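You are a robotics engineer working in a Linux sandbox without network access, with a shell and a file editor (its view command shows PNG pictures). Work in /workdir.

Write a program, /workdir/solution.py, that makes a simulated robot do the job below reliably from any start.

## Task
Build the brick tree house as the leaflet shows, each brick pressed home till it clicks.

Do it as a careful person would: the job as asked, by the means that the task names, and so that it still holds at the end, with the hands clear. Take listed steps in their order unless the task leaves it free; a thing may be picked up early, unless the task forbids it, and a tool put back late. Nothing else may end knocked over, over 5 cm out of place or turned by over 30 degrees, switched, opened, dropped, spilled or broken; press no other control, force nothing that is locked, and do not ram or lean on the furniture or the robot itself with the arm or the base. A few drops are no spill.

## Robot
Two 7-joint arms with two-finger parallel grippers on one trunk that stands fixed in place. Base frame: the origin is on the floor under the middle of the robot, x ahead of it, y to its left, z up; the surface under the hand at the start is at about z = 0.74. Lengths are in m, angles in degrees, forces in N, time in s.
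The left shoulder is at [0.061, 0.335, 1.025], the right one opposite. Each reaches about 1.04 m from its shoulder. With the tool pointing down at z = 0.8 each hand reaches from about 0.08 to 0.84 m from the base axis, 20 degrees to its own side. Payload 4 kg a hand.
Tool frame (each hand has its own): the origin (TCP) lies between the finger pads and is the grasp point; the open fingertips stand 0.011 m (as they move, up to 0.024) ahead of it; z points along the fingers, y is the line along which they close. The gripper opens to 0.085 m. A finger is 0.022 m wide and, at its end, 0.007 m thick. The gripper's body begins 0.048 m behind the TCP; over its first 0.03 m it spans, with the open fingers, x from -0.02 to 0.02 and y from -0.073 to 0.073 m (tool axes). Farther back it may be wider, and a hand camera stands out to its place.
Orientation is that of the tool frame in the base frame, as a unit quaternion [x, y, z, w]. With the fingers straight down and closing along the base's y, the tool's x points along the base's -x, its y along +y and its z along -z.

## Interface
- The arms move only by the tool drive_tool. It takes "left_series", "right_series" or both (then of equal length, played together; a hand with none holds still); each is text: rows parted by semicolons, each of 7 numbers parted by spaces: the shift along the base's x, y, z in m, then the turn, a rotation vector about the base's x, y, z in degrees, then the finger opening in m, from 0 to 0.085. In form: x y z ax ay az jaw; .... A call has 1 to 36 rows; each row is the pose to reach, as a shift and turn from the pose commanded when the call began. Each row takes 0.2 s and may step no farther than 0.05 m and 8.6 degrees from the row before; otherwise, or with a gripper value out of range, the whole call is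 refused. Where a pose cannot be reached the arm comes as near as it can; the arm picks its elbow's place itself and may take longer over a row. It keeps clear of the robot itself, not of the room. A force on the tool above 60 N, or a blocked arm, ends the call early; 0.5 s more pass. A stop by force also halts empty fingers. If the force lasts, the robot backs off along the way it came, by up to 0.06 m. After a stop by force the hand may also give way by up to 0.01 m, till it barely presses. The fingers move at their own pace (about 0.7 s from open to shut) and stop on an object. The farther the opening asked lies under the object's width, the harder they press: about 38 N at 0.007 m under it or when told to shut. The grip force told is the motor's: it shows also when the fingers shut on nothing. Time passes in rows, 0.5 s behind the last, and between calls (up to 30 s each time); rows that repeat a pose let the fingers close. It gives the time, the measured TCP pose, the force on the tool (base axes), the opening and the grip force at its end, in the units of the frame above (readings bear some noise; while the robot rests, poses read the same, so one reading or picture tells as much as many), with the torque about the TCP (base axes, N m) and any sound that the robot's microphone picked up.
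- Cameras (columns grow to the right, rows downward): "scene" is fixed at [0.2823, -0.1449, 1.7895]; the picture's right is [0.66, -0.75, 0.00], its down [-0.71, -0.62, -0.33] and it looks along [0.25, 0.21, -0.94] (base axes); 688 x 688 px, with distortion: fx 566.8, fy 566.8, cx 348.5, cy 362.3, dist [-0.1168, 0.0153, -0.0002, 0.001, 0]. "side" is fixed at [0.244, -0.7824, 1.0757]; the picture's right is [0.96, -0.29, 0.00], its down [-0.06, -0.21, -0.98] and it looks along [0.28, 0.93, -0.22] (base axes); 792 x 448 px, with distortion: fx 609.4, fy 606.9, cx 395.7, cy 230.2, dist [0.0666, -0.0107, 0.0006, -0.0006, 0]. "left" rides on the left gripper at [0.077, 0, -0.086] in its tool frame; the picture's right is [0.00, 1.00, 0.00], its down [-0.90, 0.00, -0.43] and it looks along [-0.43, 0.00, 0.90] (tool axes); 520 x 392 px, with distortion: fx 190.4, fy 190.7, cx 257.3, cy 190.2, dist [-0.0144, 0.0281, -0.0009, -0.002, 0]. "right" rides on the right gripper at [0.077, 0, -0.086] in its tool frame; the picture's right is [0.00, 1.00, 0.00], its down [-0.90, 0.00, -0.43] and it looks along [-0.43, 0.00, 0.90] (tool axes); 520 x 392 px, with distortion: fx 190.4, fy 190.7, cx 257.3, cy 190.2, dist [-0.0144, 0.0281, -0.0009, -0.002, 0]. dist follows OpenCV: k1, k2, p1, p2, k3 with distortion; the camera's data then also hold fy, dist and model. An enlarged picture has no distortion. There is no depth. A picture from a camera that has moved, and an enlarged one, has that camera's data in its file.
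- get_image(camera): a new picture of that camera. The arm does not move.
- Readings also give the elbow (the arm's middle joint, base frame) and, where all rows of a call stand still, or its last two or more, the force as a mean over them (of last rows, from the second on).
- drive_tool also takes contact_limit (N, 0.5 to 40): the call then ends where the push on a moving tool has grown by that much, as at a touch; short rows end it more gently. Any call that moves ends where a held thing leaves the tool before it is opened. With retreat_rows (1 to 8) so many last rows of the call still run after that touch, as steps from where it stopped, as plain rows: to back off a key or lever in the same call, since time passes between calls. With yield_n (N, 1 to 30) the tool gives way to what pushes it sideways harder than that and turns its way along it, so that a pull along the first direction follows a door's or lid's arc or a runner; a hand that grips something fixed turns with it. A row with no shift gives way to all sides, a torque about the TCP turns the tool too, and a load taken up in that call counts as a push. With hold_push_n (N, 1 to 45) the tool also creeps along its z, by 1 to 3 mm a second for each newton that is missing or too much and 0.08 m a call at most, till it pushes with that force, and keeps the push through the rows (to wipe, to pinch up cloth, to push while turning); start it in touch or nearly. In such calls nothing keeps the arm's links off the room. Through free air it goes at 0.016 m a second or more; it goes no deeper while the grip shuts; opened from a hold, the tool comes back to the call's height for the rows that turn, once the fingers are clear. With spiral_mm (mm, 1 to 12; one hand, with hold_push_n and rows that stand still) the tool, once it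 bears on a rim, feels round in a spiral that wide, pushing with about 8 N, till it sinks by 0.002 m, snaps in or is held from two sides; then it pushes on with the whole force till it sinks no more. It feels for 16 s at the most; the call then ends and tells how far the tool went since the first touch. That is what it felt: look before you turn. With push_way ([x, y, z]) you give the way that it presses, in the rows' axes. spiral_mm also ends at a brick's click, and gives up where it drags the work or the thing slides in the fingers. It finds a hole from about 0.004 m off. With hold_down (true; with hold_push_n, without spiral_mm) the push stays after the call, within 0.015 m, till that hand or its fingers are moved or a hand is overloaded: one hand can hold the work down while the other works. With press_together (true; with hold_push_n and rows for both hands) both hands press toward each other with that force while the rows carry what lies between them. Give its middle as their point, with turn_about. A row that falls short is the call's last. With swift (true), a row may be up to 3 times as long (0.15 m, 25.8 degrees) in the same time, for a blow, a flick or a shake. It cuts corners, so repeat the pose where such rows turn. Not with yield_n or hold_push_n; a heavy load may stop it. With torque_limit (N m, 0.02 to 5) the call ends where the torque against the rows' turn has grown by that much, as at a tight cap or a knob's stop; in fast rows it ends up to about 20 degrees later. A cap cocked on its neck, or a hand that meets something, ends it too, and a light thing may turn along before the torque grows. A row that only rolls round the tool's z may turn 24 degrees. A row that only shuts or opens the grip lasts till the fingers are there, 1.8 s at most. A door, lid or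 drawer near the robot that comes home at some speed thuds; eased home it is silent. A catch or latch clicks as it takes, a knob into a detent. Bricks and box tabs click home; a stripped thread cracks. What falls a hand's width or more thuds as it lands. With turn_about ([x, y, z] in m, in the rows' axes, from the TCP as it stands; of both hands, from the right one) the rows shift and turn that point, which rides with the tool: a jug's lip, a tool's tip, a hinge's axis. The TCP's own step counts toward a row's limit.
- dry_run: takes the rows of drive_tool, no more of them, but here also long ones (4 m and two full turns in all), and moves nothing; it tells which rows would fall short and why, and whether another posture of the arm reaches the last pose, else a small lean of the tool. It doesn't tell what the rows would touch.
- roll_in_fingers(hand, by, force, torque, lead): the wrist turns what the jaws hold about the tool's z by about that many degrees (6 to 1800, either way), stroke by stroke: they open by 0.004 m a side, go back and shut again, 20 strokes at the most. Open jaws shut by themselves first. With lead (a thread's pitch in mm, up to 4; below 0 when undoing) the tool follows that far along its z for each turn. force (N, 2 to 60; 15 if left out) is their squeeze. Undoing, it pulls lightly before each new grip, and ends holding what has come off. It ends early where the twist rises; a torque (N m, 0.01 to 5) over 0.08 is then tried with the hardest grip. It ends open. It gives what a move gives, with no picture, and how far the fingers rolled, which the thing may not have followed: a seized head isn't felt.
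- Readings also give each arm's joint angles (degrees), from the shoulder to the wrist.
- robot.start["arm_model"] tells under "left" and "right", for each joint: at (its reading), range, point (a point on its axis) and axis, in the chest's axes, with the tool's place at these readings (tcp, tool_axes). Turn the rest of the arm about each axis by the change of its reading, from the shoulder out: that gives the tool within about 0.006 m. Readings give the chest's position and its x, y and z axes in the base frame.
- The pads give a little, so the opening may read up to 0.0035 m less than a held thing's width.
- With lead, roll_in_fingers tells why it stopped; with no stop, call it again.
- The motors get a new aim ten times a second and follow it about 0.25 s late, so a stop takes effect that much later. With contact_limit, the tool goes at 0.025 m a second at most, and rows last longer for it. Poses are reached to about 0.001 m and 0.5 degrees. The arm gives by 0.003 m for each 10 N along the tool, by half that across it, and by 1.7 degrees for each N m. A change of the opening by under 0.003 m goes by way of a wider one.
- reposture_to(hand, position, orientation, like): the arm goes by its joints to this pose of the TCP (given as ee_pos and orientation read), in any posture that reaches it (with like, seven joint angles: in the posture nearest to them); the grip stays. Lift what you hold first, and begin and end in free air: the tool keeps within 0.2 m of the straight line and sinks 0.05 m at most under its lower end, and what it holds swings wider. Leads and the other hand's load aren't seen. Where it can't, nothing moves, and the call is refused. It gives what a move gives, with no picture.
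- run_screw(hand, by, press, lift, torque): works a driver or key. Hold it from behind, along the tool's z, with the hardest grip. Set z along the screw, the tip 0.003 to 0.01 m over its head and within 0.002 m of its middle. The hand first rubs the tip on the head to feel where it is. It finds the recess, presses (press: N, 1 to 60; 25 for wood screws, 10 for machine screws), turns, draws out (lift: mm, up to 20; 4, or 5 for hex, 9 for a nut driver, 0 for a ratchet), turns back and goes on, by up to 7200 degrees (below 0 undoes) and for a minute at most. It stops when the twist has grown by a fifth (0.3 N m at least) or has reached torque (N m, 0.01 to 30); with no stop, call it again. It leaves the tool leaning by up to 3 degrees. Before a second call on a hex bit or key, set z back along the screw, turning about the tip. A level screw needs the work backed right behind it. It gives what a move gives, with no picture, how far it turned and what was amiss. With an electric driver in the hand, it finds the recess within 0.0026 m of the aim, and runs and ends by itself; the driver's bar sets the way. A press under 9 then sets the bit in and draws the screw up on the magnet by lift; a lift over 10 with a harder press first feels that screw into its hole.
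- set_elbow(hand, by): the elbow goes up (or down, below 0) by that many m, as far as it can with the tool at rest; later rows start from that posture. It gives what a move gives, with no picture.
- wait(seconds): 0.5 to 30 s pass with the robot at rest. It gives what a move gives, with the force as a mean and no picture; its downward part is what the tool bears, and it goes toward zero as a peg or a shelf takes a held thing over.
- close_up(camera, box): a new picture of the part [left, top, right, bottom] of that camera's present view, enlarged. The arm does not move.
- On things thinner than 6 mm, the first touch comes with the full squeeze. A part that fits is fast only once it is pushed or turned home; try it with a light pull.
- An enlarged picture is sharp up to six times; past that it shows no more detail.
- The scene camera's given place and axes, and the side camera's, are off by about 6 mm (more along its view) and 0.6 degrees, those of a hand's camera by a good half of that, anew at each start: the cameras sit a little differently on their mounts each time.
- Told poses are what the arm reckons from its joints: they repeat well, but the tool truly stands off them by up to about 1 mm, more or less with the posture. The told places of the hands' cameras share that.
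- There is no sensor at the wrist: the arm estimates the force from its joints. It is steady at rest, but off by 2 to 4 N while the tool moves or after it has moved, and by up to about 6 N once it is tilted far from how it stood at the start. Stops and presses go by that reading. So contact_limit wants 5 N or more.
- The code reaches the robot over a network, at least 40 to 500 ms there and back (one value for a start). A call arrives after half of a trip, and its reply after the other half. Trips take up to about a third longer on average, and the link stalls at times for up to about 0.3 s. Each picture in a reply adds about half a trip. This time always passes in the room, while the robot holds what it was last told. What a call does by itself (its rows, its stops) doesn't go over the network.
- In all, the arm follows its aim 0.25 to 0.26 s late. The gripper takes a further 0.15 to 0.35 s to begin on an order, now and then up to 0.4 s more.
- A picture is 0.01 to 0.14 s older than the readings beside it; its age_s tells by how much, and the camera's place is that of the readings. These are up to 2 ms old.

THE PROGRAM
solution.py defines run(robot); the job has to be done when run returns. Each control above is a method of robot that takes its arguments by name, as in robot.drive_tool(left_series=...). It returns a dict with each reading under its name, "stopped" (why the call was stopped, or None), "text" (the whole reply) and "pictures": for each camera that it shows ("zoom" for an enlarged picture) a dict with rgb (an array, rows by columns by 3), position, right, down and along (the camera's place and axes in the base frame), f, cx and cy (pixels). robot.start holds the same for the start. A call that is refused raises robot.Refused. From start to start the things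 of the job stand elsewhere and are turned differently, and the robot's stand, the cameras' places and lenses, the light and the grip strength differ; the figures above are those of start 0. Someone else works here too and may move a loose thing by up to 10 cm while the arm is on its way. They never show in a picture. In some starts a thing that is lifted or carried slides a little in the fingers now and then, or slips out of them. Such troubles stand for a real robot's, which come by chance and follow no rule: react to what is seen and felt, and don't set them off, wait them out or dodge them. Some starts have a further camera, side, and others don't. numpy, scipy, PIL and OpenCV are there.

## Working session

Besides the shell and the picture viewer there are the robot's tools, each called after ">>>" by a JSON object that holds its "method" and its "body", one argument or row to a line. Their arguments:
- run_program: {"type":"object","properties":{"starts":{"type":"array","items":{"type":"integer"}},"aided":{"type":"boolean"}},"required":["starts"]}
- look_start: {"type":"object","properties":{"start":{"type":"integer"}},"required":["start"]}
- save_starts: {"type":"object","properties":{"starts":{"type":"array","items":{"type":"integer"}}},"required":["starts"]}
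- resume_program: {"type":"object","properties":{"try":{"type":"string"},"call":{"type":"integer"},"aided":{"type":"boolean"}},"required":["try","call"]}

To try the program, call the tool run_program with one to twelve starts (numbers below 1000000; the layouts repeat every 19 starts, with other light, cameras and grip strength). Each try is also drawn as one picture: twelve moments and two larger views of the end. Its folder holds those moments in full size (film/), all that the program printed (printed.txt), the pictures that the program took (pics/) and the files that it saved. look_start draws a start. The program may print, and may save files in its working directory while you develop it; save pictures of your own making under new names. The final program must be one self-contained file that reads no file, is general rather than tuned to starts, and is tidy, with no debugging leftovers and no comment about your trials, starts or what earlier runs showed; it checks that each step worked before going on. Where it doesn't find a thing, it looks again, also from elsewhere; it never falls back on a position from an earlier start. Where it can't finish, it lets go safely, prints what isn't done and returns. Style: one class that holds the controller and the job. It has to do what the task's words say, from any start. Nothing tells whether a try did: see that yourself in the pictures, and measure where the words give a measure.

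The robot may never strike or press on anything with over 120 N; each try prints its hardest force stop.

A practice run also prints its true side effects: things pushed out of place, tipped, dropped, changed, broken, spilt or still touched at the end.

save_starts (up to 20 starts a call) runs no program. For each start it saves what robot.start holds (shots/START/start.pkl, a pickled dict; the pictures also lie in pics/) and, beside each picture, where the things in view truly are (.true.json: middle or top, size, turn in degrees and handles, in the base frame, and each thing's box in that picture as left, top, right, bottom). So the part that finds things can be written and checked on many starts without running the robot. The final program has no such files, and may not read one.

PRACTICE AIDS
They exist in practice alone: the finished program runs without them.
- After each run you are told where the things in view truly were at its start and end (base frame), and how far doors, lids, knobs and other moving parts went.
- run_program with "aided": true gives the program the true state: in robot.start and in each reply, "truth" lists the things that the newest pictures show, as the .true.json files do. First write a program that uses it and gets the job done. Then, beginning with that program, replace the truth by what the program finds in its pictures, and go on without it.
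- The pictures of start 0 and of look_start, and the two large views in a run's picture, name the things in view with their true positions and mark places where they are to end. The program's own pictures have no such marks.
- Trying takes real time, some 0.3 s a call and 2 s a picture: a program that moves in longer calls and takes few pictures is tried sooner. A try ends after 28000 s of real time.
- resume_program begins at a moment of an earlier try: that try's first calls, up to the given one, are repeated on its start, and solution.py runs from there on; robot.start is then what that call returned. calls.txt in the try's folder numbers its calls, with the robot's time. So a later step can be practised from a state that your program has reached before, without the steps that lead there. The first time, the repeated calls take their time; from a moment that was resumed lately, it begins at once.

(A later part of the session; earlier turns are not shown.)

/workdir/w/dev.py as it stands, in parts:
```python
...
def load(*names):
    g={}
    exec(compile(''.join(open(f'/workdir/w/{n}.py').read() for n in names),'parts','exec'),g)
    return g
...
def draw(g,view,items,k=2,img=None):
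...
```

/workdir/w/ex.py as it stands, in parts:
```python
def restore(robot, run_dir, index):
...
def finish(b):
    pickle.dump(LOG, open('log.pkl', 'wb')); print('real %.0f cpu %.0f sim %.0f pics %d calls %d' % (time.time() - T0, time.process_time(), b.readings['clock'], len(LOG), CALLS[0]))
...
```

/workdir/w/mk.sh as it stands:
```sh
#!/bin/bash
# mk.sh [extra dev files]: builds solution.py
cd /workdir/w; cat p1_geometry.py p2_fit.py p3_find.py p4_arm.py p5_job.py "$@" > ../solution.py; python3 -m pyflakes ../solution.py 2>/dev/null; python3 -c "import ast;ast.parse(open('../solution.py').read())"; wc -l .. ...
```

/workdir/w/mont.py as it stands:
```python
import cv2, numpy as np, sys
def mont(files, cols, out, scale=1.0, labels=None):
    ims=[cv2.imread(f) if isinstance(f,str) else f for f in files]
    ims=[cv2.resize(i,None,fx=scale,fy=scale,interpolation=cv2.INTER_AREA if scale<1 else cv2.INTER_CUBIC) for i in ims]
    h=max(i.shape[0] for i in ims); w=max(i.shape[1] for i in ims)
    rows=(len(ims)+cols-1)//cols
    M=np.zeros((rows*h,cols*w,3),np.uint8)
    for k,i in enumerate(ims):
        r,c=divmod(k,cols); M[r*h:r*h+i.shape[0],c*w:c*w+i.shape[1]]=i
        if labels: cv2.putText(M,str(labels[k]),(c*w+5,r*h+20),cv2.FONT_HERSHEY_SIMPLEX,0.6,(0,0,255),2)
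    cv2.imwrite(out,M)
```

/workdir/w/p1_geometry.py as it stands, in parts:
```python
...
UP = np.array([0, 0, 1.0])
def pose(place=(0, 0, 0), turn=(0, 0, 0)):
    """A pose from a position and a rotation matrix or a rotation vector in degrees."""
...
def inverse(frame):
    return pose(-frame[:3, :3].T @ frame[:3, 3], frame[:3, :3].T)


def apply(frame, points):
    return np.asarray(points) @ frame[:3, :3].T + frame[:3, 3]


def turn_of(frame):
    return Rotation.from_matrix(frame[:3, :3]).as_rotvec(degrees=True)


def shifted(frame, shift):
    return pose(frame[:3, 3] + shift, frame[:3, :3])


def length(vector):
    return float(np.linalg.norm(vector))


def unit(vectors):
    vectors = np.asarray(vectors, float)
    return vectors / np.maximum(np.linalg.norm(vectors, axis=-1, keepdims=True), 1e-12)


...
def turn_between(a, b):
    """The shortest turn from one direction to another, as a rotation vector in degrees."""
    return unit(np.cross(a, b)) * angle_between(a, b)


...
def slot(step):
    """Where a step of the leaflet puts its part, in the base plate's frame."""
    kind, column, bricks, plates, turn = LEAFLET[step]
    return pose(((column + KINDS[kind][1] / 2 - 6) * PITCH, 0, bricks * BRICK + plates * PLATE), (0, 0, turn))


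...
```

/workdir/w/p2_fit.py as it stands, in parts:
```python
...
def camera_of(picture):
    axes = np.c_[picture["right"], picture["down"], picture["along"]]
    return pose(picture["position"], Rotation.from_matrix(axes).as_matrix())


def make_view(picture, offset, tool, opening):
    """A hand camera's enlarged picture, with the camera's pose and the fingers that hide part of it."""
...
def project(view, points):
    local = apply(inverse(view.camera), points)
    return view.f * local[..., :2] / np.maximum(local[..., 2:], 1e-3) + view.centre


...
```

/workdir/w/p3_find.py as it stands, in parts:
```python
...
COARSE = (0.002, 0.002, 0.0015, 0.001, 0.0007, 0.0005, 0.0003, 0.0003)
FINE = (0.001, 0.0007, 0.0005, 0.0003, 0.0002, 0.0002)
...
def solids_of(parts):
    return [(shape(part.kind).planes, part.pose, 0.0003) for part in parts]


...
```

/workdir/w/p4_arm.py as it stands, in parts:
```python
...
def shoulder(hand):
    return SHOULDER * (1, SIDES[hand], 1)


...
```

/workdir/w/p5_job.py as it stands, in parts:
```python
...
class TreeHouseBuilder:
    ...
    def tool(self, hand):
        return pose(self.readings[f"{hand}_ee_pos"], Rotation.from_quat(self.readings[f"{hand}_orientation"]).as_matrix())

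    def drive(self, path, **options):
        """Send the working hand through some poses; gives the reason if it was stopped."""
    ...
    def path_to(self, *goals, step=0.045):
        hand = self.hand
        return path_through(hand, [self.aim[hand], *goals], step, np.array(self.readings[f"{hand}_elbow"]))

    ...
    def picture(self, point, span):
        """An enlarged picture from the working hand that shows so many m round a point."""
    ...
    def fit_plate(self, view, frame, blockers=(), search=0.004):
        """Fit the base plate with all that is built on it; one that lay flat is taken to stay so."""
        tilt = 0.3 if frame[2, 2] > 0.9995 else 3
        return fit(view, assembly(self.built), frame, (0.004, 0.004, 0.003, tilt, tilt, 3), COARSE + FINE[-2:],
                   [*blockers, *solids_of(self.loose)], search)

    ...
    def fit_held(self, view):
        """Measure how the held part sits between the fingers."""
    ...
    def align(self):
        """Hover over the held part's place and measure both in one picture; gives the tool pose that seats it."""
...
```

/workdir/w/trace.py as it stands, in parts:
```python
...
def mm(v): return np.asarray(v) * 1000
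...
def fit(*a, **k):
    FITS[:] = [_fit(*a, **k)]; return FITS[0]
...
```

>>> {"method": "resume_program", "body": {
  "try": "007_start0",
  "call": 72
}}

```text
start 0: the program ran to its end; ended at 166 s after 27 calls; force stops 0; side effects: treehouse is still touched; picture: runs/010_start0/film.png
truly, at the start (base frame, m): green base plate middle [0.593, 0.019, 0.756], turned -95.0 degrees; brown two-by-two brick middle [0.615, 0.409, 0.763], turned -118.0 degrees; brown two-by-two brick middle [0.521, 0.395, 0.763], turned 26.0 degrees; brown two-by-two brick middle [0.683, -0.064, 0.763], turned -110.0 degrees; brown two-by-two brick middle [0.784, 0.284, 0.763], turned 0.0 degrees; orange two-by-eight building plate middle [0.746, 0.138, 0.756], turned 82.0 degrees; red two-by-four brick middle [0.758, -0.038, 0.763], turned -17.0 degrees; brown two-by-two brick middle [0.826, 0.34, 0.763], turned -21.0 degrees; yellow two-by-two brick middle [0.527, 0.175, 0.763], turned -106.0 degrees; red two-by-two brick middle [0.462, -0.192, 0.752], turned -148.0 degrees; brown two-by-two brick middle [0.462, 0.322, 0.752], turned 13.0 degrees; blue two-by-two sloped brick middle [0.597, 0.162, 0.763], turned -147.0 degrees; blue two-by-two sloped brick middle [0.467, 0.022, 0.757], turned -90.0 degrees; green two-by-six brick middle [0.741, 0.029, 0.763], turned -10.0 degrees; light green two-by-four brick middle [0.569, -0.19, 0.763], turned -140.0 degrees; green two-by-two brick middle [0.491, -0.055, 0.763], turned 63.0 degrees
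truly, at the end (base frame, m): green base plate middle [0.592, 0.02, 0.756], turned -95.0 degrees; brown two-by-two brick middle [0.596, 0.067, 0.769], turned 175.0 degrees; brown two-by-two brick middle [0.521, 0.395, 0.763], turned 26.0 degrees; brown two-by-two brick middle [0.588, -0.028, 0.769], turned -5.0 degrees; brown two-by-two brick middle [0.784, 0.284, 0.763], turned 0.0 degrees; orange two-by-eight building plate middle [0.746, 0.138, 0.756], turned 82.0 degrees; red two-by-four brick middle [0.758, -0.038, 0.763], turned -17.0 degrees; brown two-by-two brick middle [0.826, 0.34, 0.763], turned -21.0 degrees; yellow two-by-two brick middle [0.527, 0.175, 0.763], turned -106.0 degrees; red two-by-two brick middle [0.462, -0.192, 0.752], turned -148.0 degrees; brown two-by-two brick middle [0.462, 0.322, 0.752], turned 13.0 degrees; blue two-by-two sloped brick middle [0.597, 0.162, 0.763], turned -147.0 degrees; blue two-by-two sloped brick middle [0.467, 0.022, 0.757], turned -90.0 degrees; green two-by-six brick middle [0.741, 0.029, 0.763], turned -10.0 degrees; light green two-by-four brick middle [0.569, -0.19, 0.763], turned -140.0 degrees; green two-by-two brick middle [0.491, -0.055, 0.763], turned 63.0 degrees
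 66.4 788.4]
up t150.1 [-0.1  0.2  5.5] [-0.4 -0.1  0.2] F [-2.9, 0.7, -0.7] T [0.04, -0.38, -0.02]  
      slot moved [ 0.1 -0.   0.4] -0.0 | brick off slot 0.14 -0.80 5.94 tilt [-0.4 -0.1] yaw 0.3 scores 0.85 0.98
seat [596.   67.2 788. ]
fix t151.2 [0.1 0.2 6. ] [-0.1  0.1 -0.1] F [-2.9, -0.3, 0.9] T [0.22, -0.43, 0.02]  
fix t151.9 [-0.  -0.1  6.1] [-0.1 -0.  -0.1] F [-3.0, -0.1, 0.2] T [0.16, -0.38, 0.03]  
fix t152.7 [-0.1 -0.2  5.2] [-0.2  0.1 -0.1] F [-2.5, 0.1, 0.1] T [0.1, -0.35, 0.01]  
fix t153.5 [-0.2 -0.2  5.2] [ 0.2 -0.4 -0.1] F [-1.5, 1.1, -0.5] T [-0.06, -0.21, 0.06]  
fix t154.3 [0.6 0.2 5.6] [0.3 0.4 0.5] F [-0.9, 1.2, -0.5] T [-0.12, -0.04, -0.02]  
fix t155.1 [-0.2 -0.4  5.8] [-0.2  0.1 -0.1] F [-0.8, 1.2, -0.3] T [-0.17, -0.03, -0.03]  
      slot moved [0.  0.1 0.1] -0.0 | brick off slot -0.28 -0.04 5.53 tilt [-0.6  0.1] yaw -0.1 scores 0.84 0.98
down 1 t156.2 [-0.9  0.2  4.7] [-0.2  0.1 -0.1] F [-0.2, 0.5, -0.3] T [-0.09, 0.01, 0.05]  
down 2 t157.0 [-0.3  0.2  4. ] [-0.1 -0.  -0.1] F [-0.3, 0.6, 0.5] T [-0.16, -0.08, 0.02]  
down 3 t157.8 [-0.1  0.2  3.6] [-0.1 -0.  -0.1] F [-0.7, 0.7, 2.5] T [-0.1, -0.1, -0.02]  
      slot moved [-0.3  0.4  0.2] -0.0 | brick off slot 0.02 0.26 3.59 tilt [ 0.5 -0.1] yaw 0.1 scores 0.85 0.98
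down 4 t158.9 [-0.   0.2  3.3] [-0.1 -0.  -0.1] F [-1.9, 1.0, 4.9] T [-0.06, -0.17, 0.01]  
down 6 t159.7 [-0.1  0.2  3.1] [-0.4 -0.1 -0.1] F [-1.7, 0.3, 7.0] T [-0.07, -0.16, -0.02]  
down 8 t160.5 [-0.1  0.2  2.9] [-0.2 -0.3 -0.1] F [-1.0, 1.3, 8.0] T [-0.06, -0.1, -0.02]  
      slot moved [-0.2  0.4  0.5] -0.0 | brick off slot 0.03 0.31 2.83 tilt [-0.5 -0.3] yaw -0.1 scores 0.84 0.98
down 10 t161.6 [-0.1  0.2  2.8] [-0.2 -0.3 -0.1] F [-1.9, 1.9, 10.9] T [-0.07, -0.1, -0.02]  
down 12 t162.3 [-0.5  0.4 -0.1] [-0.2 -0.3 -0.1] F [-2.5, 2.4, 10.7] T [-0.06, -0.28, -0.04] click 
down 14 t163.1 [-0.5  0.4 -0.1] [-0.3 -0.2 -0.1] F [-2.2, 2.0, 12.1] T [-0.08, -0.31, -0.04]  
      slot moved [-0.4  0.   0.1] -0.0 | brick off slot 0.04 0.23 0.12 tilt [ 0.4 -0.3] yaw -0.0 scores 0.84 0.98
down 16 t164.2 [-0.5  0.4 -0.1] [-0.3 -0.2 -0.1] F [-2.7, 2.6, 14.8] T [-0.1, -0.23, -0.01]  
down 18 t165.0 [-0.5  0.4 -0.1] [-0.3 -0.2 -0.1] F [-4.6, 3.3, 18.2] T [-0.03, -0.29, -0.07]  
down 20 t165.8 [-0.5  0.4 -0.2] [-0.3 -0.3 -0.1] F [-4.2, 2.4, 20.7] T [0.04, -0.23, -0.07]  
      slot moved [-0.3 -0.   0.2] -0.0 | brick off slot 0.08 0.27 -0.04 tilt [ 0.1 -0.4] yaw -0.2 scores 0.84 0.98
real 47 cpu 2 sim 166 pics 7 calls 27
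```

```bash
cd /workdir; cut -c1-150 runs/010_start0/trace.txt; cat w/dev.py
```

```text
  149 c2      pic 0 align left [595.  58. 783.] 0.12
  149 c2       held score 0.78 moved(tool axes) [0.7 0.6 0.4] [0.3 0.5 0.2]
  149 c2       plate fit 0.85 rim 0.98 n 759 moved [-0.9 -1.9  0.2] [-0.1 -0.1 -0.4]
  150 c4      pic 1  left [595.  57. 753.] 0.12
  150 c4       held score 0.77 moved(tool axes) [ 0.8 -0.4 -0.8] [ 0.   0.1 -0. ]
  150 c4       plate fit 0.85 rim 0.98 n 719 moved [ 0.1 -0.   0.4] [-0. -0. -0.]
  155 c11     pic 2  left [595.  57. 753.] 0.12
  155 c11      held score 0.74 moved(tool axes) [-0.6  0.2  0.6] [ 0.   0.3 -0. ]
  155 c11      plate fit 0.84 rim 0.98 n 723 moved [-0.1  0.1 -0.3] [0. 0. 0.]
  158 c15     pic 3  left [595.  57. 753.] 0.12
  158 c15      held score 0.74 moved(tool axes) [ 0.2  0.2 -0.3] [-0.  -1.  -0.1]
  158 c15      plate fit 0.85 rim 0.98 n 712 moved [-0.4  0.3  0.1] [-0.  0. -0.]
  159 c16      drive  left to [595.4  67.5 788.7] err [ 0.6 -0.1  2.6] 0.2deg F [-1.9, 1.0, 4.9] T [-0.06, -0.17, 0.01] w 0.0315  []
  160 c17      drive  left to [595.1  67.6 786.7] err [ 0.8 -0.2  4.4] 0.4deg F [-1.7, 0.3, 7.0] T [-0.07, -0.16, -0.02] w 0.0315  []
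  160 c18      drive  left to [594.8  67.7 784.7] err [ 1.1 -0.3  6.2] 0.4deg F [-1.0, 1.3, 8.0] T [-0.06, -0.1, -0.02] w 0.0315  []
  160 c19     pic 4  left [595.  57. 753.] 0.12
  160 c19      held score 0.69 moved(tool axes) [-0.3  0.  -0.2] [0.1 1.  0.1]
  160 c19      plate fit 0.84 rim 0.98 n 700 moved [ 0.1 -0.   0.4] [-0.  0. -0.]
  162 c20      drive  left to [594.5  67.9 782.7] err [ 1.4 -0.5  8.1] 0.4deg F [-1.9, 1.9, 10.9] T [-0.07, -0.1, -0.02] w 0.0315  []
  162 c21      drive  left to [594.3  68.  780.7] err [ 1.2 -0.4  7.2] 0.4deg F [-2.5, 2.4, 10.7] T [-0.06, -0.28, -0.04] w 0.0315  ['heard: click']
  163 c22      drive  left to [594.   68.1 778.7] err [ 1.5 -0.5  9.2] 0.4deg F [-2.2, 2.0, 12.1] T [-0.08, -0.31, -0.04] w 0.0315  []
  163 c23     pic 5  left [595.  57. 753.] 0.12
  163 c23      held score 0.69 moved(tool axes) [ 0.8 -0.3  0. ] [-0.  -0.9 -0. ]
  163 c23      plate fit 0.84 rim 0.98 n 695 moved [-0.2 -0.4 -0.3] [ 0. -0.  0.]
  164 c24      drive  left to [593.7  68.3 776.7] err [ 1.8 -0.7 11.2] 0.4deg F [-2.7, 2.6, 14.8] T [-0.1, -0.23, -0.01] w 0.0315  []
  165 c25      drive  left to [593.5  68.4 774.7] err [ 2.  -0.8 13.2] 0.4deg F [-4.6, 3.3, 18.2] T [-0.03, -0.29, -0.07] w 0.0315  []
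  166 c26      drive  left to [593.2  68.5 772.7] err [ 2.3 -0.9 15.1] 0.5deg F [-4.2, 2.4, 20.7] T [0.04, -0.23, -0.07] w 0.0315  []
  166 c27     pic 6  left [595.  57. 753.] 0.12
  166 c27      held score 0.68 moved(tool axes) [-0.1 -0.1  0. ] [-0.1  0.3  0.1]
  166 c27      plate fit 0.84 rim 0.98 n 695 moved [ 0.1 -0.   0. ] [ 0. -0. -0.]
import sys,pickle,time,json,glob
sys.path.insert(0,'/workdir/w')
from mont import mont
def load(*names):
    g={}
    exec(compile(''.join(open(f'/workdir/w/{n}.py').read() for n in names),'parts','exec'),g)
    return g
NAMES={'green base plate':'base plate','brown two-by-two brick':'brown 2x2','orange two-by-eight building plate':'orange 2x8','red two-by-four brick':'red 2x4','red two-by-two brick':'red 2x2','yellow two-by-two brick':'yellow 2x2','blue two-by-two sloped brick':'blue slope','green two-by-six brick':'green 2x6','light green two-by-four brick':'light green 2x4','green two-by-two brick':'green 2x2'}
def draw(g,view,items,k=2,img=None):
    import cv2,numpy as np
    im=img if img is not None else cv2.resize(view.rgb.astype(np.uint8)[...,::-1],None,fx=k,fy=k,interpolation=cv2.INTER_CUBIC)
    for parts,T,*rest in items:
        e=g['seen_edges'](view,parts,T,rest[0] if rest else ())
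        for p,b in zip(g['project'](view,g['apply'](T,e.points)),e.on_body):
            cv2.circle(im,tuple(np.round(((p+0.5)*k-0.5)*16).astype(int)),10,(255,0,255) if b else (255,255,0),-1,cv2.LINE_AA,4)
    return im
```

```bash
cd /workdir/w; cat > v1.py <<'E'
from dev import *
import numpy as np, cv2
g=load('p1_geometry','p2_fit','p3_find','p4_arm'); globals().update(g)
def view_of(l):
    pic=dict(l['pic']); pic['rgb']=cv2.imdecode(pic['rgb'],1)
    return make_view(pic,l['offset'],l['tool'],l['jaw'])
if __name__=='__main__':
    L=pickle.load(open('../runs/010_start0/log.pkl','rb'))
    ims=[]
    for i in (0,1):
        v=view_of(L[i]); h=L[i+1]['held']
        print(v.rgb.shape, v.f)
        im=draw(g,v,[([(h['kind'],np.eye(4))],L[i]['tool']@inverse(h['tool']))],k=3)
        raw=cv2.resize(v.rgb.astype(np.uint8)[...,::-1],None,fx=3,fy=3,interpolation=cv2.INTER_CUBIC)
        c=project(v,apply(L[i]['tool']@inverse(h['tool']),(0,0,0.01)))*3
        x,y=c.astype(int); ims.append(np.hstack([raw[y-350:y+300,x-350:x+350],im[y-350:y+300,x-350:x+350]]))
    cv2.imwrite('m1.png',np.vstack(ims))
E
python3 v1.py
```

```text
(392, 520, 3) 471.8
(392, 520, 3) 486.5
```

View /workdir/w/m1.png

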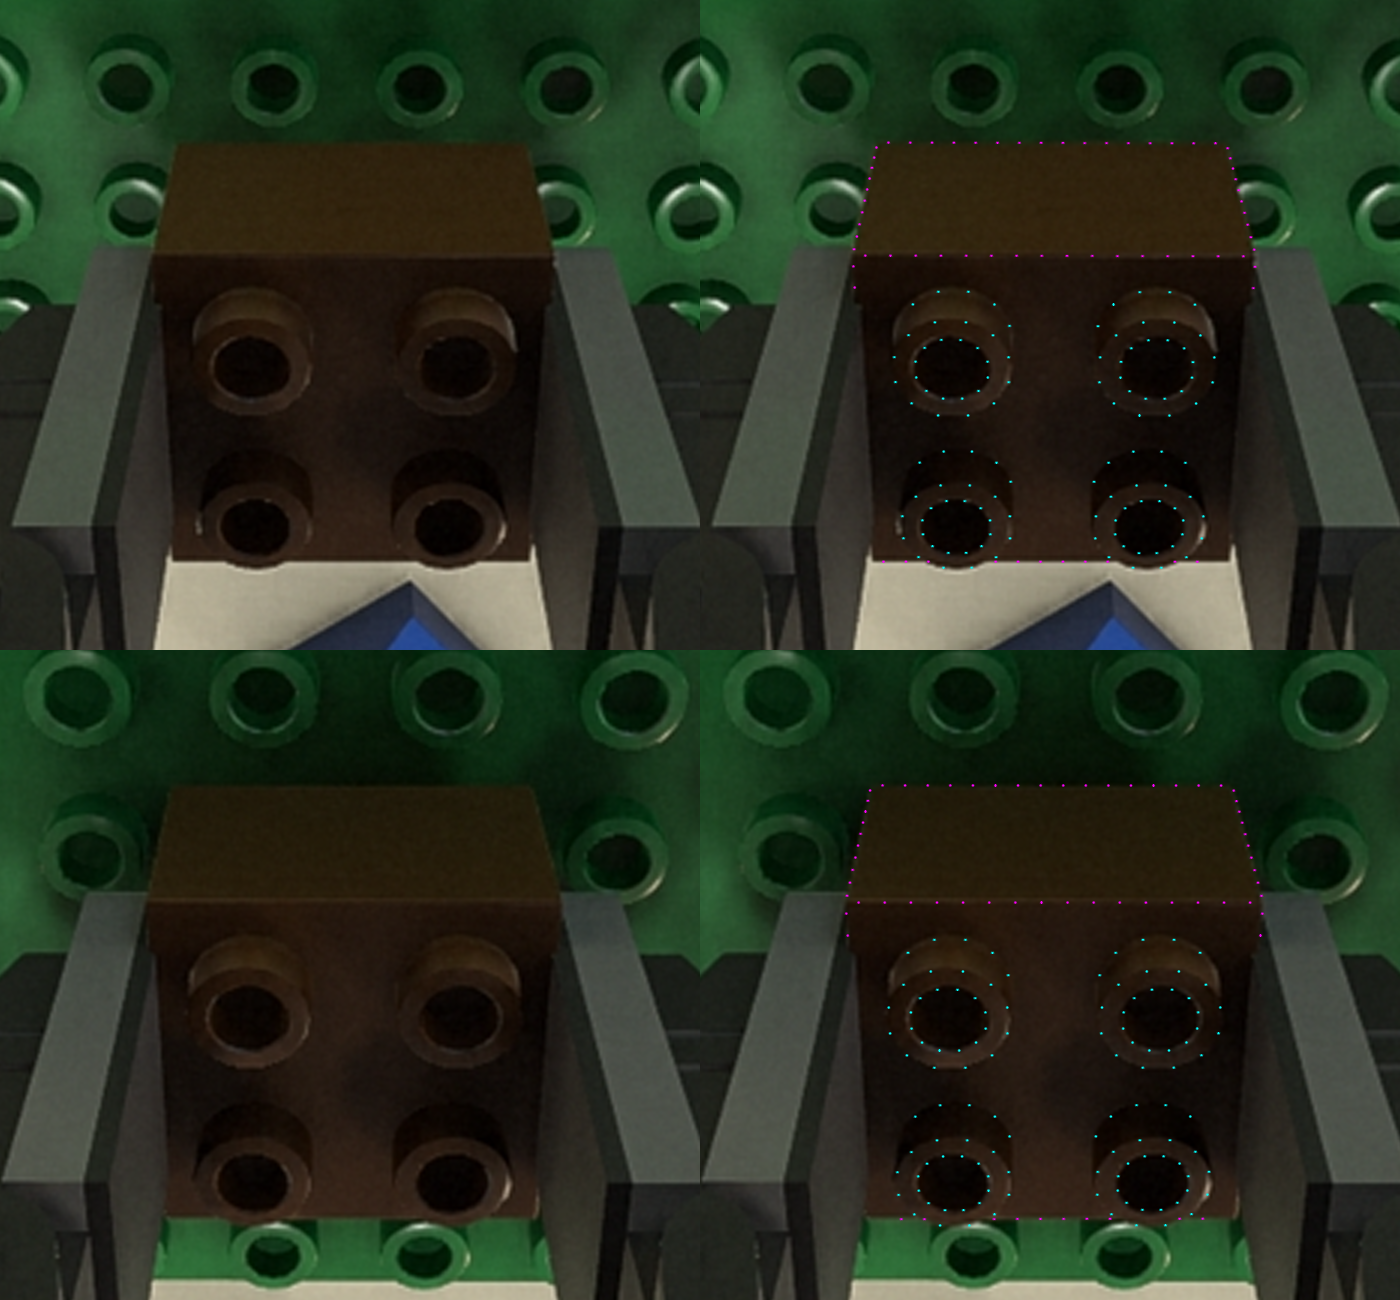

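```bash
cd /workdir/w; cat > e4.py <<'E'

def run(robot):
    b = restore(robot, '007_start0', 21); h = b.hand
    seat = b.align(); p0 = b.plate.pose.copy()
    seat[:3, 3] = (0.59585, 0.0676, 0.7879)
    out = unit((seat[:3, 3] - shoulder(h)) * (1, 1, 0)); rng = np.random.default_rng(0)
    moved = np.zeros(3)
    for i in range(30):
        r = (0.3, 0.7, 1.1, 1.5)[i % 4]; a = i * 2.4
        s = shifted(seat, moved + r / 1000 * np.array([np.cos(a), np.sin(a), 0]))
        up = shifted(s, 0.0055 * UP)
        b.drive(b.path_to(up, step=0.01) + [up])
        pre = mm((b.tool(h) - seat)[:3, 3] - moved)
        b.drive([shifted(s, 0.004 * UP), shifted(s, 0.0025 * UP), shifted(s, 0.001 * UP - 0.0003 * out), shifted(s, -0.0005 * UP - 0.0005 * out)])
        view = b.picture(apply(seat, (0.01, 0, 0.035)), 0.116)
        held = b.fit_held(view); pl = b.fit_plate(view, b.plate.pose, solids_of([held])); b.plate.pose = pl.pose
        old = moved; moved = ((pl.pose - p0) @ slot(b.built))[:3, 3] * (1, 1, 0)
        e = mm((b.tool(h) - seat)[:3, 3] - moved)
        print('aim', (r * np.array([np.cos(a), np.sin(a)])).round(1), 'pre', pre[:2], 'off', e[:2], 'r %.1f z %.1f' % (length(e[:2]), e[2]), 'plate step', mm(moved - old)[:2], 'yaw %.1f' % turn_of(pl.pose @ inverse(p0))[2], 'tilt', turn_between(UP, held.pose[:3, 2])[:2], 'F', b.readings[h + '_force'], b.readings.get('heard') or '')
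        if b.readings.get('heard'): break
        t = b.tool(h); b.drive([shifted(s, 0.002 * UP), shifted(t, 0.001 * UP), shifted(t, 0.003 * UP)])
    finish(b)
E
./mk.sh trace.py ex.py e4.py
```

```text
1585 ../solution.py
```

>>> {"method": "resume_program", "body": {
  "try": "007_start0",
  "call": 72
}}

```text
start 0: the program ran to its end; ended at 265 s after 122 calls; force stops 0; side effects: treehouse is still touched; picture: runs/011_start0/film.png
truly, at the start (base frame, m): green base plate middle [0.593, 0.019, 0.756], turned -95.0 degrees; brown two-by-two brick middle [0.615, 0.409, 0.763], turned -118.0 degrees; brown two-by-two brick middle [0.521, 0.395, 0.763], turned 26.0 degrees; brown two-by-two brick middle [0.683, -0.064, 0.763], turned -110.0 degrees; brown two-by-two brick middle [0.784, 0.284, 0.763], turned 0.0 degrees; orange two-by-eight building plate middle [0.746, 0.138, 0.756], turned 82.0 degrees; red two-by-four brick middle [0.758, -0.038, 0.763], turned -17.0 degrees; brown two-by-two brick middle [0.826, 0.34, 0.763], turned -21.0 degrees; yellow two-by-two brick middle [0.527, 0.175, 0.763], turned -106.0 degrees; red two-by-two brick middle [0.462, -0.192, 0.752], turned -148.0 degrees; brown two-by-two brick middle [0.462, 0.322, 0.752], turned 13.0 degrees; blue two-by-two sloped brick middle [0.597, 0.162, 0.763], turned -147.0 degrees; blue two-by-two sloped brick middle [0.467, 0.022, 0.757], turned -90.0 degrees; green two-by-six brick middle [0.741, 0.029, 0.763], turned -10.0 degrees; light green two-by-four brick middle [0.569, -0.19, 0.763], turned -140.0 degrees; green two-by-two brick middle [0.491, -0.055, 0.763], turned 63.0 degrees
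truly, at the end (base frame, m): green base plate middle [0.558, 0.024, 0.759], turned -95.0 degrees; brown two-by-two brick middle [0.562, 0.072, 0.776], turned 175.0 degrees; brown two-by-two brick middle [0.521, 0.395, 0.763], turned 26.0 degrees; brown two-by-two brick middle [0.554, -0.024, 0.77], turned -5.0 degrees; brown two-by-two brick middle [0.784, 0.284, 0.763], turned 0.0 degrees; orange two-by-eight building plate middle [0.746, 0.138, 0.756], turned 82.0 degrees; red two-by-four brick middle [0.758, -0.038, 0.763], turned -17.0 degrees; brown two-by-two brick middle [0.826, 0.34, 0.763], turned -21.0 degrees; yellow two-by-two brick middle [0.527, 0.175, 0.763], turned -106.0 degrees; red two-by-two brick middle [0.462, -0.192, 0.752], turned -148.0 degrees; brown two-by-two brick middle [0.462, 0.322, 0.752], turned 13.0 degrees; blue two-by-two sloped brick middle [0.597, 0.162, 0.763], turned -147.0 degrees; blue two-by-two sloped brick middle [0.466, 0.022, 0.756], turned -90.0 degrees; green two-by-six brick middle [0.741, 0.029, 0.763], turned -10.0 degrees; light green two-by-four brick middle [0.569, -0.19, 0.763], turned -140.0 degrees; green two-by-two brick middle [0.47, -0.05, 0.757], turned 93.0 degrees
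t [-1.1 -0.2] F [-3.1, 1.7, 3.8] 
aim [0.4 1.4] pre [-0.8  1.3] off [-0.1 -0.5] r 0.5 z 3.4 plate step [-0.6  1.7] yaw 0.0 tilt [-0.7 -0.3] F [-1.9, 0.2, 4.0] 
aim [-0.3 -0.2] pre [-1.4 -0.7] off [ 0.2 -0.4] r 0.5 z 3.3 plate step [-1.7 -0.1] yaw 0.1 tilt [ 0.4 -0.3] F [-3.4, 2.3, 5.0] 
aim [ 0.7 -0.1] pre [-0.3 -0.6] off [ 0.  -0.6] r 0.6 z 3.5 plate step [-0.2 -0.1] yaw 0.1 tilt [-1.  -0.4] F [-2.3, 1.0, 3.7] 
aim [-0.6  0.9] pre [-1.3  0.8] off [ 0.1 -0.2] r 0.2 z 3.3 plate step [-1.8  0.8] yaw 0.0 tilt [ 0.4 -0.3] F [-1.6, 0.5, 2.4] 
aim [-0.2 -1.5] pre [-1.7 -1.3] off [ 0.  -0.6] r 0.6 z 3.1 plate step [-1.  -1.5] yaw 0.0 tilt [-0.  -0.3] F [-2.2, 0.7, 5.5] 
aim [0.2 0.2] pre [-1.2  0.1] off [ 0.1 -0.6] r 0.6 z 3.5 plate step [-0.9  0.3] yaw 0.1 tilt [ 0.5 -0.4] F [-2.9, -1.3, 5.4] 
aim [-0.7  0. ] pre [-1.9 -0.4] off [ 0.2 -0.7] r 0.7 z 3.3 plate step [-1.7  0.2] yaw 0.1 tilt [ 0.4 -0.6] F [-1.3, -0.2, 2.4] 
aim [ 0.8 -0.8] pre [-0.8 -1.4] off [ 0.2 -0.5] r 0.6 z 3.3 plate step [-0.7 -0.9] yaw 0.0 tilt [ 0.  -0.3] F [-1.3, -0.5, 3.9] 
aim [-0.1  1.5] pre [-1.6  1.1] off [ 0.  -0.6] r 0.6 z 3.3 plate step [-1.6  1.5] yaw 0.0 tilt [ 0.9 -0.4] F [-1.1, 0.0, 4.0] 
aim [-0.2 -0.2] pre [-1.9 -1. ] off [ 0.  -0.6] r 0.6 z 3.1 plate step [-1.7  0.1] yaw 0.1 tilt [ 0.8 -0.3] F [-1.2, 1.1, 3.4] 
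aim [0.7 0.1] pre [-0.9 -0.5] off [ 0.2 -0.3] r 0.4 z 3.2 plate step [-1.1 -0.1] yaw 0.1 tilt [-0.6 -0.2] F [-3.3, 1.4, 4.1] 
aim [-0.9  0.6] pre [-2.9  0.6] off [ 0.3 -0.6] r 0.7 z 3.2 plate step [-2.6  0.7] yaw 0.0 tilt [-0.7 -0.4] F [-0.7, 1.8, 4.7] 
aim [ 0.3 -1.5] pre [-1.1 -2.5] off [ 0.  -0.4] r 0.4 z 3.3 plate step [-1.1 -2. ] yaw 0.0 tilt [-0.1 -0.3] F [-1.6, 1.1, 4.2] 
aim [0.1 0.3] pre [-1.5 -0.5] off [ 0.3 -0.5] r 0.6 z 3.5 plate step [-1.7 -0.2] yaw 0.1 tilt [ 0.5 -0.3] F [-2.1, 1.3, 4.5] 
aim [-0.7 -0.2] pre [-2.3 -1.4] off [ 0.3 -0.6] r 0.7 z 3.4 plate step [-2.8 -0.6] yaw 0.1 tilt [ 0.3 -0.1] F [-1.3, -0.4, 4.3] 
aim [ 1.  -0.5] pre [-0.8 -0.6] off [ 0.2 -0.5] r 0.6 z 3.4 plate step [-0.6 -0.6] yaw 0.1 tilt [-0.7 -0.3] F [-1.7, 0.3, 2.8] 
aim [-0.6  1.4] pre [-3.   0.8] off [ 0.2 -0.5] r 0.5 z 3.3 plate step [-2.8  0.8] yaw 0.1 tilt [-0.7 -0.1] F [-3.8, 1.7, 4.6] 
aim [-0.1 -0.3] pre [-2. -1.] off [ 0.  -0.5] r 0.5 z 3.3 plate step [-2.  -0.4] yaw 0.1 tilt [-0.8 -0.1] F [-3.3, 1.8, 3.7] 
aim [0.6 0.3] pre [-1.8 -0.9] off [ 0.1 -0.2] r 0.3 z 3.2 plate step [-1.3  0.1] yaw 0.1 tilt [-0.9 -0.1] F [-1.4, -0.3, 2.9] 
real 363 cpu 5 sim 265 pics 31 calls 122
```

```bash
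cd /workdir; head -14 runs/011_start0/printed.txt
```

```text
aim [0.3 0. ] pre [0.  0.5] off [ 0.2 -0.9] r 0.9 z 3.2 plate step [0.1 0.7] yaw -0.1 tilt [ 0.8 -0.3] F [-3.5, 0.2, 5.0] 
aim [-0.5  0.5] pre [-0.6 -0. ] off [ 0.1 -0.4] r 0.4 z 3.4 plate step [-0.6  0.6] yaw 0.1 tilt [ 0.6 -0.2] F [-2.2, -0.3, 3.6] 
aim [ 0.1 -1.1] pre [ 0.2 -0.7] off [ 0.1 -0.6] r 0.6 z 3.5 plate step [ 0.1 -0.3] yaw 0.1 tilt [-0.4 -0.2] F [-2.6, 0.9, 4.3] 
aim [0.9 1.2] pre [1.1 1. ] off [ 0.2 -0.6] r 0.6 z 3.4 plate step [0.8 1.6] yaw -0.0 tilt [ 0.1 -0.3] F [-2.9, 1.2, 4.4] 
aim [-0.3 -0.1] pre [-0.5 -0.2] off [-0.  -0.6] r 0.6 z 3.3 plate step [-0.5  0.5] yaw 0.1 tilt [-1.  -0.1] F [-1.9, -1.2, 3.9] 
aim [ 0.6 -0.4] pre [-0.3 -0.2] off [-0.  -0.5] r 0.5 z 3.4 plate step [0.2 0.1] yaw 0.0 tilt [-0.9 -0.2] F [-3.5, -0.4, 5.7] 
aim [-0.3  1.1] pre [-0.7  1.4] off [-0.  -0.5] r 0.5 z 3.3 plate step [-0.5  1.7] yaw 0.0 tilt [ 0.6 -0.4] F [-0.6, 1.1, 5.3] 
aim [-0.7 -1.3] pre [-1.6 -1. ] off [ 0.1 -0.5] r 0.6 z 3.2 plate step [-1.4 -0.6] yaw 0.0 tilt [-0.9 -0.2] F [-1.9, 1.3, 5.4] 
aim [0.3 0.1] pre [-1.3 -0. ] off [-0.  -0.7] r 0.7 z 3.4 plate step [-0.4  0.9] yaw 0.1 tilt [ 0.6 -0.5] F [-1.1, 1.3, 3.9] 
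aim [-0.6  0.3] pre [-1.5 -0.1] off [ 0.2 -0.6] r 0.6 z 3.3 plate step [-1.5  0.5] yaw 0.0 tilt [ 0.1 -0.4] F [-1.9, 1.4, 4.0] 
aim [ 0.5 -1. ] pre [-0.4 -1. ] off [ 0.2 -0.6] r 0.6 z 3.2 plate step [-0.5 -0.3] yaw 0.0 tilt [-1.1 -0.2] F [-3.1, 1.7, 3.8] 
aim [0.4 1.4] pre [-0.8  1.3] off [-0.1 -0.5] r 0.5 z 3.4 plate step [-0.6  1.7] yaw 0.0 tilt [-0.7 -0.3] F [-1.9, 0.2, 4.0] 
aim [-0.3 -0.2] pre [-1.4 -0.7] off [ 0.2 -0.4] r 0.5 z 3.3 plate step [-1.7 -0.1] yaw 0.1 tilt [ 0.4 -0.3] F [-3.4, 2.3, 5.0] 
aim [ 0.7 -0.1] pre [-0.3 -0.6] off [ 0.  -0.6] r 0.6 z 3.5 plate step [-0.2 -0.1] yaw 0.1 tilt [-1.  -0.4] F [-2.3, 1.0, 3.7] 
```

```bash
cd /workdir/w; cat > v2.py <<'E'
from v1 import *
np.set_printoptions(precision=2,suppress=True,linewidth=200)
L=pickle.load(open('../runs/010_start0/log.pkl','rb'))
print({k:v for k,v in L[0]['pic'].items() if k!='rgb'})
for i,l in enumerate(L):
    v=view_of(l); h=L[1]['held']
    f=fit(v,[(h['kind'],np.eye(4))],l['tool']@inverse(h['tool']),(0.005,0.002,0.005,1,8,1),COARSE+FINE[-2:],(),0.003)
    c=inverse(v.camera)@f.pose; m=inverse(l['tool'])@camera_of(l['pic'])
    p=apply(c,(0,0,0.01))
    print(i,'cam',p*1000,'ray',p[:2]/p[2]*110,'mount',m[:3,3]*1000,turn_of(m),'%.2f'%f.score, l['pic']['f'],l['pic']['cx'],l['pic']['cy'])
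E
python3 v2.py
```

```text
{'position': array([ 0.59, -0.01,  0.91]), 'right': array([-1.  ,  0.08, -0.  ]), 'down': array([0.07, 0.9 , 0.43]), 'along': array([ 0.04,  0.43, -0.9 ]), 'f': 471.8, 'cx': 256.4, 'cy': 169.0, 'age_s': 0.043}
0 cam [  0.79  22.06 126.1 ] ray [ 0.69 19.24] mount [ 77.71   0.42 -86.6 ] [-19.87 -20.    88.34] 0.78 471.8 256.4 169.0
1 cam [  0.79  21.97 125.64] ray [ 0.69 19.23] mount [ 78.19   0.08 -86.99] [-19.88 -20.    88.35] 0.77 486.5 255.1 176.1
2 cam [  0.83  22.08 125.93] ray [ 0.73 19.28] mount [ 77.88   0.21 -86.51] [-19.93 -20.04  88.34] 0.74 487.8 256.0 174.9
3 cam [  0.81  21.97 125.51] ray [ 0.71 19.26] mount [ 77.67   0.3  -86.62] [-19.91 -19.92  88.34] 0.73 480.3 255.6 173.6
4 cam [  0.78  22.05 125.8 ] ray [ 0.68 19.28] mount [ 77.6    0.24 -87.13] [-19.93 -19.89  88.32] 0.69 478.2 255.1 172.8
5 cam [  0.82  21.98 125.64] ray [ 0.71 19.25] mount [ 78.21   0.11 -86.81] [-19.86 -19.99  88.31] 0.69 468.9 256.5 168.5
6 cam [  0.79  22.01 125.64] ray [ 0.7  19.27] mount [ 78.2   -0.13 -86.92] [-19.94 -19.89  88.35] 0.68 468.6 256.3 168.4
```

```bash
cd /workdir/w; python3 - <<'E'
import pickle,numpy as np
np.set_printoptions(precision=8)
L=pickle.load(open('../runs/010_start0/log.pkl','rb'))
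print(L[1]['pic']['position'],L[1]['pic']['right'],L[1]['pic']['along'])
s=pickle.load(open('../shots/0/start.pkl','rb')); print({k:v for k,v in s['pictures']['left'].items() if k!='rgb'}); print(s['left_ee_pos'],s['left_orientation'], s['left_joint angles'])
E
grep -n "make_view\|camera_of" *.py | grep -v old_ | cut -c1-170
```

```text
[ 0.5896 -0.0112  0.881 ] [-0.9968  0.0802 -0.0029] [ 0.037   0.4265 -0.9038]
{'position': array([0.4495, 0.1327, 1.0941]), 'right': array([-0.0014,  1.    , -0.0012]), 'down': array([0.9023, 0.0018, 0.4311]), 'along': array([ 4.311e-01, -5.000e-04, -9.023e-01]), 'f': 190.4, 'cx': 257.3, 'cy': 190.2, 'fy': 190.7, 'dist': array([-0.0144,  0.0281, -0.0009, -0.002 ,  0.    ]), 'model': 'radial', 'age_s': 0.049}
[0.5267, 0.1338, 1.0072] [-0.001, 1.0, 0.0, 0.0] [6.0, 31.7, -28.9, 74.8, 15.1, 77.2, 145.4]
collect.py:9:        s.mount = {h: inverse(s.tool(h)) @ make_view(s.lens[h], np.eye(4)).told for h in SIDES}
p2_fit.py:5:def camera_of(picture):
p2_fit.py:10:def make_view(picture, offset, tool, opening):
p2_fit.py:13:    view = SimpleNamespace(rgb=rgb, camera=camera_of(picture) @ pose(offset), f=picture["f"], blurred={},
p5_job.py:20:        self.mount = {hand: inverse(self.tool(hand)) @ camera_of(self.lens[hand]) for hand in SIDES}
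p5_job.py:140:        return make_view(reply["pictures"]["zoom"], self.offset[hand], self.tool(hand),
t1.py:14:    v=make_view(p,np.eye(4)); t=time.time()
t2.py:4:C=pickle.load(open('geo.pkl','rb')); V=[g['make_view'](p,np.eye(4)) for p,k,T in C]
t4.py:9:    v=make_view(e['pic'],np.eye(4),[(box_planes(*b),e['tool'],-0.003) for b in hand_boxes(e['jaw'])[:8]])
t5.py:4:def mk(e): return make_view(e['pic'],e.get('offset',(0,0,0)),e['tool'],e['jaw'])
t6.py:13:            v=make_view(e['pic'],np.eye(4),[(box_planes(*b),e['tool'],-0.003) for b in hand_boxes(e['jaw'])[:8]])
t7.py:31:    q=dict(p); q['rgb']=cv2.undistort(p['rgb'],K,np.array(p['dist']),None,K2); v=make_view(q,np.eye(4)); v.hidden=np.zeros(v.size[::-1],bool); return v
v1.py:6:    return make_view(pic,l['offset'],l['tool'],l['jaw'])
v2.py:8:    c=inverse(v.camera)@f.pose; m=inverse(l['tool'])@camera_of(l['pic'])
```

```bash
cd /workdir/w; cat > e5.py <<'E'

def run(robot):
    np.set_printoptions(precision=2, suppress=True, linewidth=200)
    b = restore(robot, '007_start0', 21); h = b.hand
    seat = b.align(); rng = np.random.default_rng(0)
    mount = pose((0.0779, 0.0002, -0.0868), (-19.9, -19.96, 88.33))
    for i in range(24):
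        s = shifted(seat, np.r_[rng.uniform(-1, 1, 2) * (0.001 if i % 3 == 0 else 0), (0.014, 0.010, 0.008)[i % 3]] + (0 if i % 3 == 0 else (s - seat)[:3, 3] * (1, 1, 0)))
        b.drive(b.path_to(s, step=0.02) + [s] * (i >= 12) * 3)
        view = b.picture(apply(seat, (0.01, 0, 0.035)), 0.116)
        pl = b.fit_plate(view, b.plate.pose, solids_of([b.fit_held(view)]))
        t = view.camera @ pose(-b.offset[h]) @ inverse(mount)
        print('aim', mm((s - seat)[:3, 3]), 'read err', mm((b.tool(h) - s)[:3, 3]), 'cam err', mm((t - s)[:3, 3]), turn_of(t @ inverse(s)), 'plate', mm((pl.pose - b.plate.pose)[:3, 3]))
    finish(b)
E
./mk.sh trace.py ex.py e5.py
```

```text
1577 ../solution.py
```

>>> {"method": "resume_program", "body": {
  "try": "007_start0",
  "call": 72
}}

```text
start 0: the program ran to its end; ended at 182 s after 50 calls; force stops 0; side effects: treehouse is still touched; picture: runs/012_start0/film.png
truly, at the start (base frame, m): green base plate middle [0.593, 0.019, 0.756], turned -95.0 degrees; brown two-by-two brick middle [0.615, 0.409, 0.763], turned -118.0 degrees; brown two-by-two brick middle [0.521, 0.395, 0.763], turned 26.0 degrees; brown two-by-two brick middle [0.683, -0.064, 0.763], turned -110.0 degrees; brown two-by-two brick middle [0.784, 0.284, 0.763], turned 0.0 degrees; orange two-by-eight building plate middle [0.746, 0.138, 0.756], turned 82.0 degrees; red two-by-four brick middle [0.758, -0.038, 0.763], turned -17.0 degrees; brown two-by-two brick middle [0.826, 0.34, 0.763], turned -21.0 degrees; yellow two-by-two brick middle [0.527, 0.175, 0.763], turned -106.0 degrees; red two-by-two brick middle [0.462, -0.192, 0.752], turned -148.0 degrees; brown two-by-two brick middle [0.462, 0.322, 0.752],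 turned 13.0 degrees; blue two-by-two sloped brick middle [0.597, 0.162, 0.763], turned -147.0 degrees; blue two-by-two sloped brick middle [0.467, 0.022, 0.757], turned -90.0 degrees; green two-by-six brick middle [0.741, 0.029, 0.763], turned -10.0 degrees; light green two-by-four brick middle [0.569, -0.19, 0.763], turned -140.0 degrees; green two-by-two brick middle [0.491, -0.055, 0.763], turned 63.0 degrees
truly, at the end (base frame, m): green base plate middle [0.592, 0.02, 0.756], turned -95.0 degrees; brown two-by-two brick middle [0.596, 0.066, 0.778], turned 175.0 degrees; brown two-by-two brick middle [0.521, 0.395, 0.763], turned 26.0 degrees; brown two-by-two brick middle [0.588, -0.028, 0.769], turned -5.0 degrees; brown two-by-two brick middle [0.784, 0.284, 0.763], turned 0.0 degrees; orange two-by-eight building plate middle [0.746, 0.138, 0.756], turned 82.0 degrees; red two-by-four brick middle [0.758, -0.038, 0.763], turned -17.0 degrees; brown two-by-two brick middle [0.826, 0.34, 0.763], turned -21.0 degrees; yellow two-by-two brick middle [0.527, 0.175, 0.763], turned -106.0 degrees; red two-by-two brick middle [0.462, -0.192, 0.752], turned -148.0 degrees; brown two-by-two brick middle [0.462, 0.322, 0.752], turned 13.0 degrees; blue two-by-two sloped brick middle [0.597, 0.162, 0.763], turned -147.0 degrees; blue two-by-two sloped brick middle [0.467, 0.022, 0.757], turned -90.0 degrees; green two-by-six brick middle [0.741, 0.029, 0.763], turned -10.0 degrees; light green two-by-four brick middle [0.569, -0.19, 0.763], turned -140.0 degrees; green two-by-two brick middle [0.491, -0.055, 0.763], turned 63.0 degrees
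]
aim [ 0.21  0.46 10.  ] read err [-0.19  0.36  0.86] cam err [-0.    0.46  0.76] [-0.36 -0.11  0.16] plate [0.03 0.08 0.34]
aim [0.21 0.46 8.  ] read err [-0.09  0.66  0.46] cam err [0.07 0.58 0.48] [-0.35 -0.1   0.17] plate [0.16 0.14 0.34]
aim [ 0.71 -0.93 14.  ] read err [-0.1  -0.05  0.26] cam err [0.1  0.18 0.21] [-0.02  0.14  0.17] plate [0.07 0.24 0.49]
aim [ 0.71 -0.93 10.  ] read err [ 0.4  -0.05  0.66] cam err [ 0.46 -0.02  0.61] [-0.02  0.1   0.17] plate [0.17 0.19 0.26]
aim [ 0.71 -0.93  8.  ] read err [ 0.2  -0.25  0.66] cam err [0.3  0.08 0.62] [-0.01  0.09  0.15] plate [0.09 0.25 0.24]
aim [-0.4  -0.15 14.  ] read err [0.42 0.37 0.86] cam err [0.19 0.5  0.81] [-0.01  0.1   0.16] plate [-0.04  0.24  0.24]
aim [-0.4  -0.15 10.  ] read err [0.32 0.37 0.86] cam err [0.41 0.3  0.81] [-0.01  0.1   0.14] plate [0.05 0.17 0.31]
aim [-0.4  -0.15  8.  ] read err [0.32 0.17 0.66] cam err [0.36 0.28 0.59] [-0.03  0.12  0.16] plate [0.05 0.14 0.09]
aim [ 0.23 -0.23 14.  ] read err [ 0.09 -0.45  0.36] cam err [ 0.23 -0.04  0.39] [-0.03  0.11  0.17] plate [0.09 0.34 0.17]
aim [ 0.23 -0.23 10.  ] read err [ 0.09 -0.25  0.46] cam err [-0.01 -0.33  0.51] [-0.02  0.08  0.16] plate [-0.14  0.05  0.26]
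aim [ 0.23 -0.23  8.  ] read err [ 0.09 -0.35  0.36] cam err [ 0.19 -0.13  0.5 ] [-0.02  0.1   0.14] plate [0.03 0.24 0.28]
aim [ 0.38 -0.22 14.  ] read err [-0.06 -0.26  0.36] cam err [-0.06  0.07  0.42] [-0.01  0.09  0.15] plate [0.14 0.31 0.41]
aim [ 0.38 -0.22 10.  ] read err [-0.06 -0.36  0.56] cam err [ 0.05 -0.26  0.89] [-0.03  0.09  0.15] plate [0.09 0.08 0.4 ]
aim [ 0.38 -0.22  8.  ] read err [ 0.14 -0.26  0.86] cam err [-0.18 -0.07  0.78] [-0.04  0.11  0.14] plate [-0.21  0.24  0.21]
aim [-0.03  0.78 14.  ] read err [-0.15 -0.56  0.46] cam err [-0.16 -0.45  0.3 ] [-0.02  0.1   0.15] plate [0.06 0.18 0.22]
aim [-0.03  0.78 10.  ] read err [-0.65  0.14  0.56] cam err [-0.47  0.35  0.6 ] [-0.03  0.1   0.15] plate [0.03 0.36 0.28]
aim [-0.03  0.78  8.  ] read err [-0.45 -0.16  0.46] cam err [-0.07  0.24  0.29] [-0.03  0.09  0.16] plate [0.27 0.33 0.27]
aim [ 0.19 -0.32 14.  ] read err [-0.67 -0.56  0.46] cam err [-0.39 -0.14  0.51] [-0.02  0.1   0.16] plate [0.07 0.33 0.26]
aim [ 0.19 -0.32 10.  ] read err [-0.17 -0.76  0.76] cam err [ 0.01 -0.45  0.8 ] [-0.03  0.09  0.17] plate [0.11 0.18 0.3 ]
aim [ 0.19 -0.32  8.  ] read err [-0.37  0.14  0.86] cam err [-0.39  0.36  0.8 ] [-0.02  0.1   0.15] plate [0.01 0.38 0.31]
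real 58 cpu 4 sim 181 pics 25 calls 50
```

```bash
cd /workdir; cat runs/012_start0/printed.txt | head -12
```

```text
aim [ 0.27 -0.46 14.  ] read err [-0.56  0.38  0.66] cam err [-0.52  0.07  0.76] [-0.37 -0.14  0.16] plate [ 0.11 -0.05  0.32]
aim [ 0.27 -0.46 10.  ] read err [-0.26 -0.02  0.16] cam err [-0.22  0.2   0.18] [-0.35 -0.09  0.18] plate [0.02 0.25 0.09]
aim [ 0.27 -0.46  8.  ] read err [ 0.04 -0.02  0.66] cam err [-0.06  0.1   0.69] [-0.35 -0.12  0.16] plate [0.06 0.23 0.42]
aim [ 0.21  0.46 14.  ] read err [-0.19  0.66  0.96] cam err [-0.17  0.82  1.03] [-0.39 -0.16  0.19] plate [0.05 0.24 0.41]
aim [ 0.21  0.46 10.  ] read err [-0.19  0.36  0.86] cam err [-0.    0.46  0.76] [-0.36 -0.11  0.16] plate [0.03 0.08 0.34]
aim [0.21 0.46 8.  ] read err [-0.09  0.66  0.46] cam err [0.07 0.58 0.48] [-0.35 -0.1   0.17] plate [0.16 0.14 0.34]
aim [ 0.71 -0.93 14.  ] read err [-0.1  -0.05  0.26] cam err [0.1  0.18 0.21] [-0.02  0.14  0.17] plate [0.07 0.24 0.49]
aim [ 0.71 -0.93 10.  ] read err [ 0.4  -0.05  0.66] cam err [ 0.46 -0.02  0.61] [-0.02  0.1   0.17] plate [0.17 0.19 0.26]
aim [ 0.71 -0.93  8.  ] read err [ 0.2  -0.25  0.66] cam err [0.3  0.08 0.62] [-0.01  0.09  0.15] plate [0.09 0.25 0.24]
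aim [-0.4  -0.15 14.  ] read err [0.42 0.37 0.86] cam err [0.19 0.5  0.81] [-0.01  0.1   0.16] plate [-0.04  0.24  0.24]
aim [-0.4  -0.15 10.  ] read err [0.32 0.37 0.86] cam err [0.41 0.3  0.81] [-0.01  0.1   0.14] plate [0.05 0.17 0.31]
aim [-0.4  -0.15  8.  ] read err [0.32 0.17 0.66] cam err [0.36 0.28 0.59] [-0.03  0.12  0.16] plate [0.05 0.14 0.09]
```

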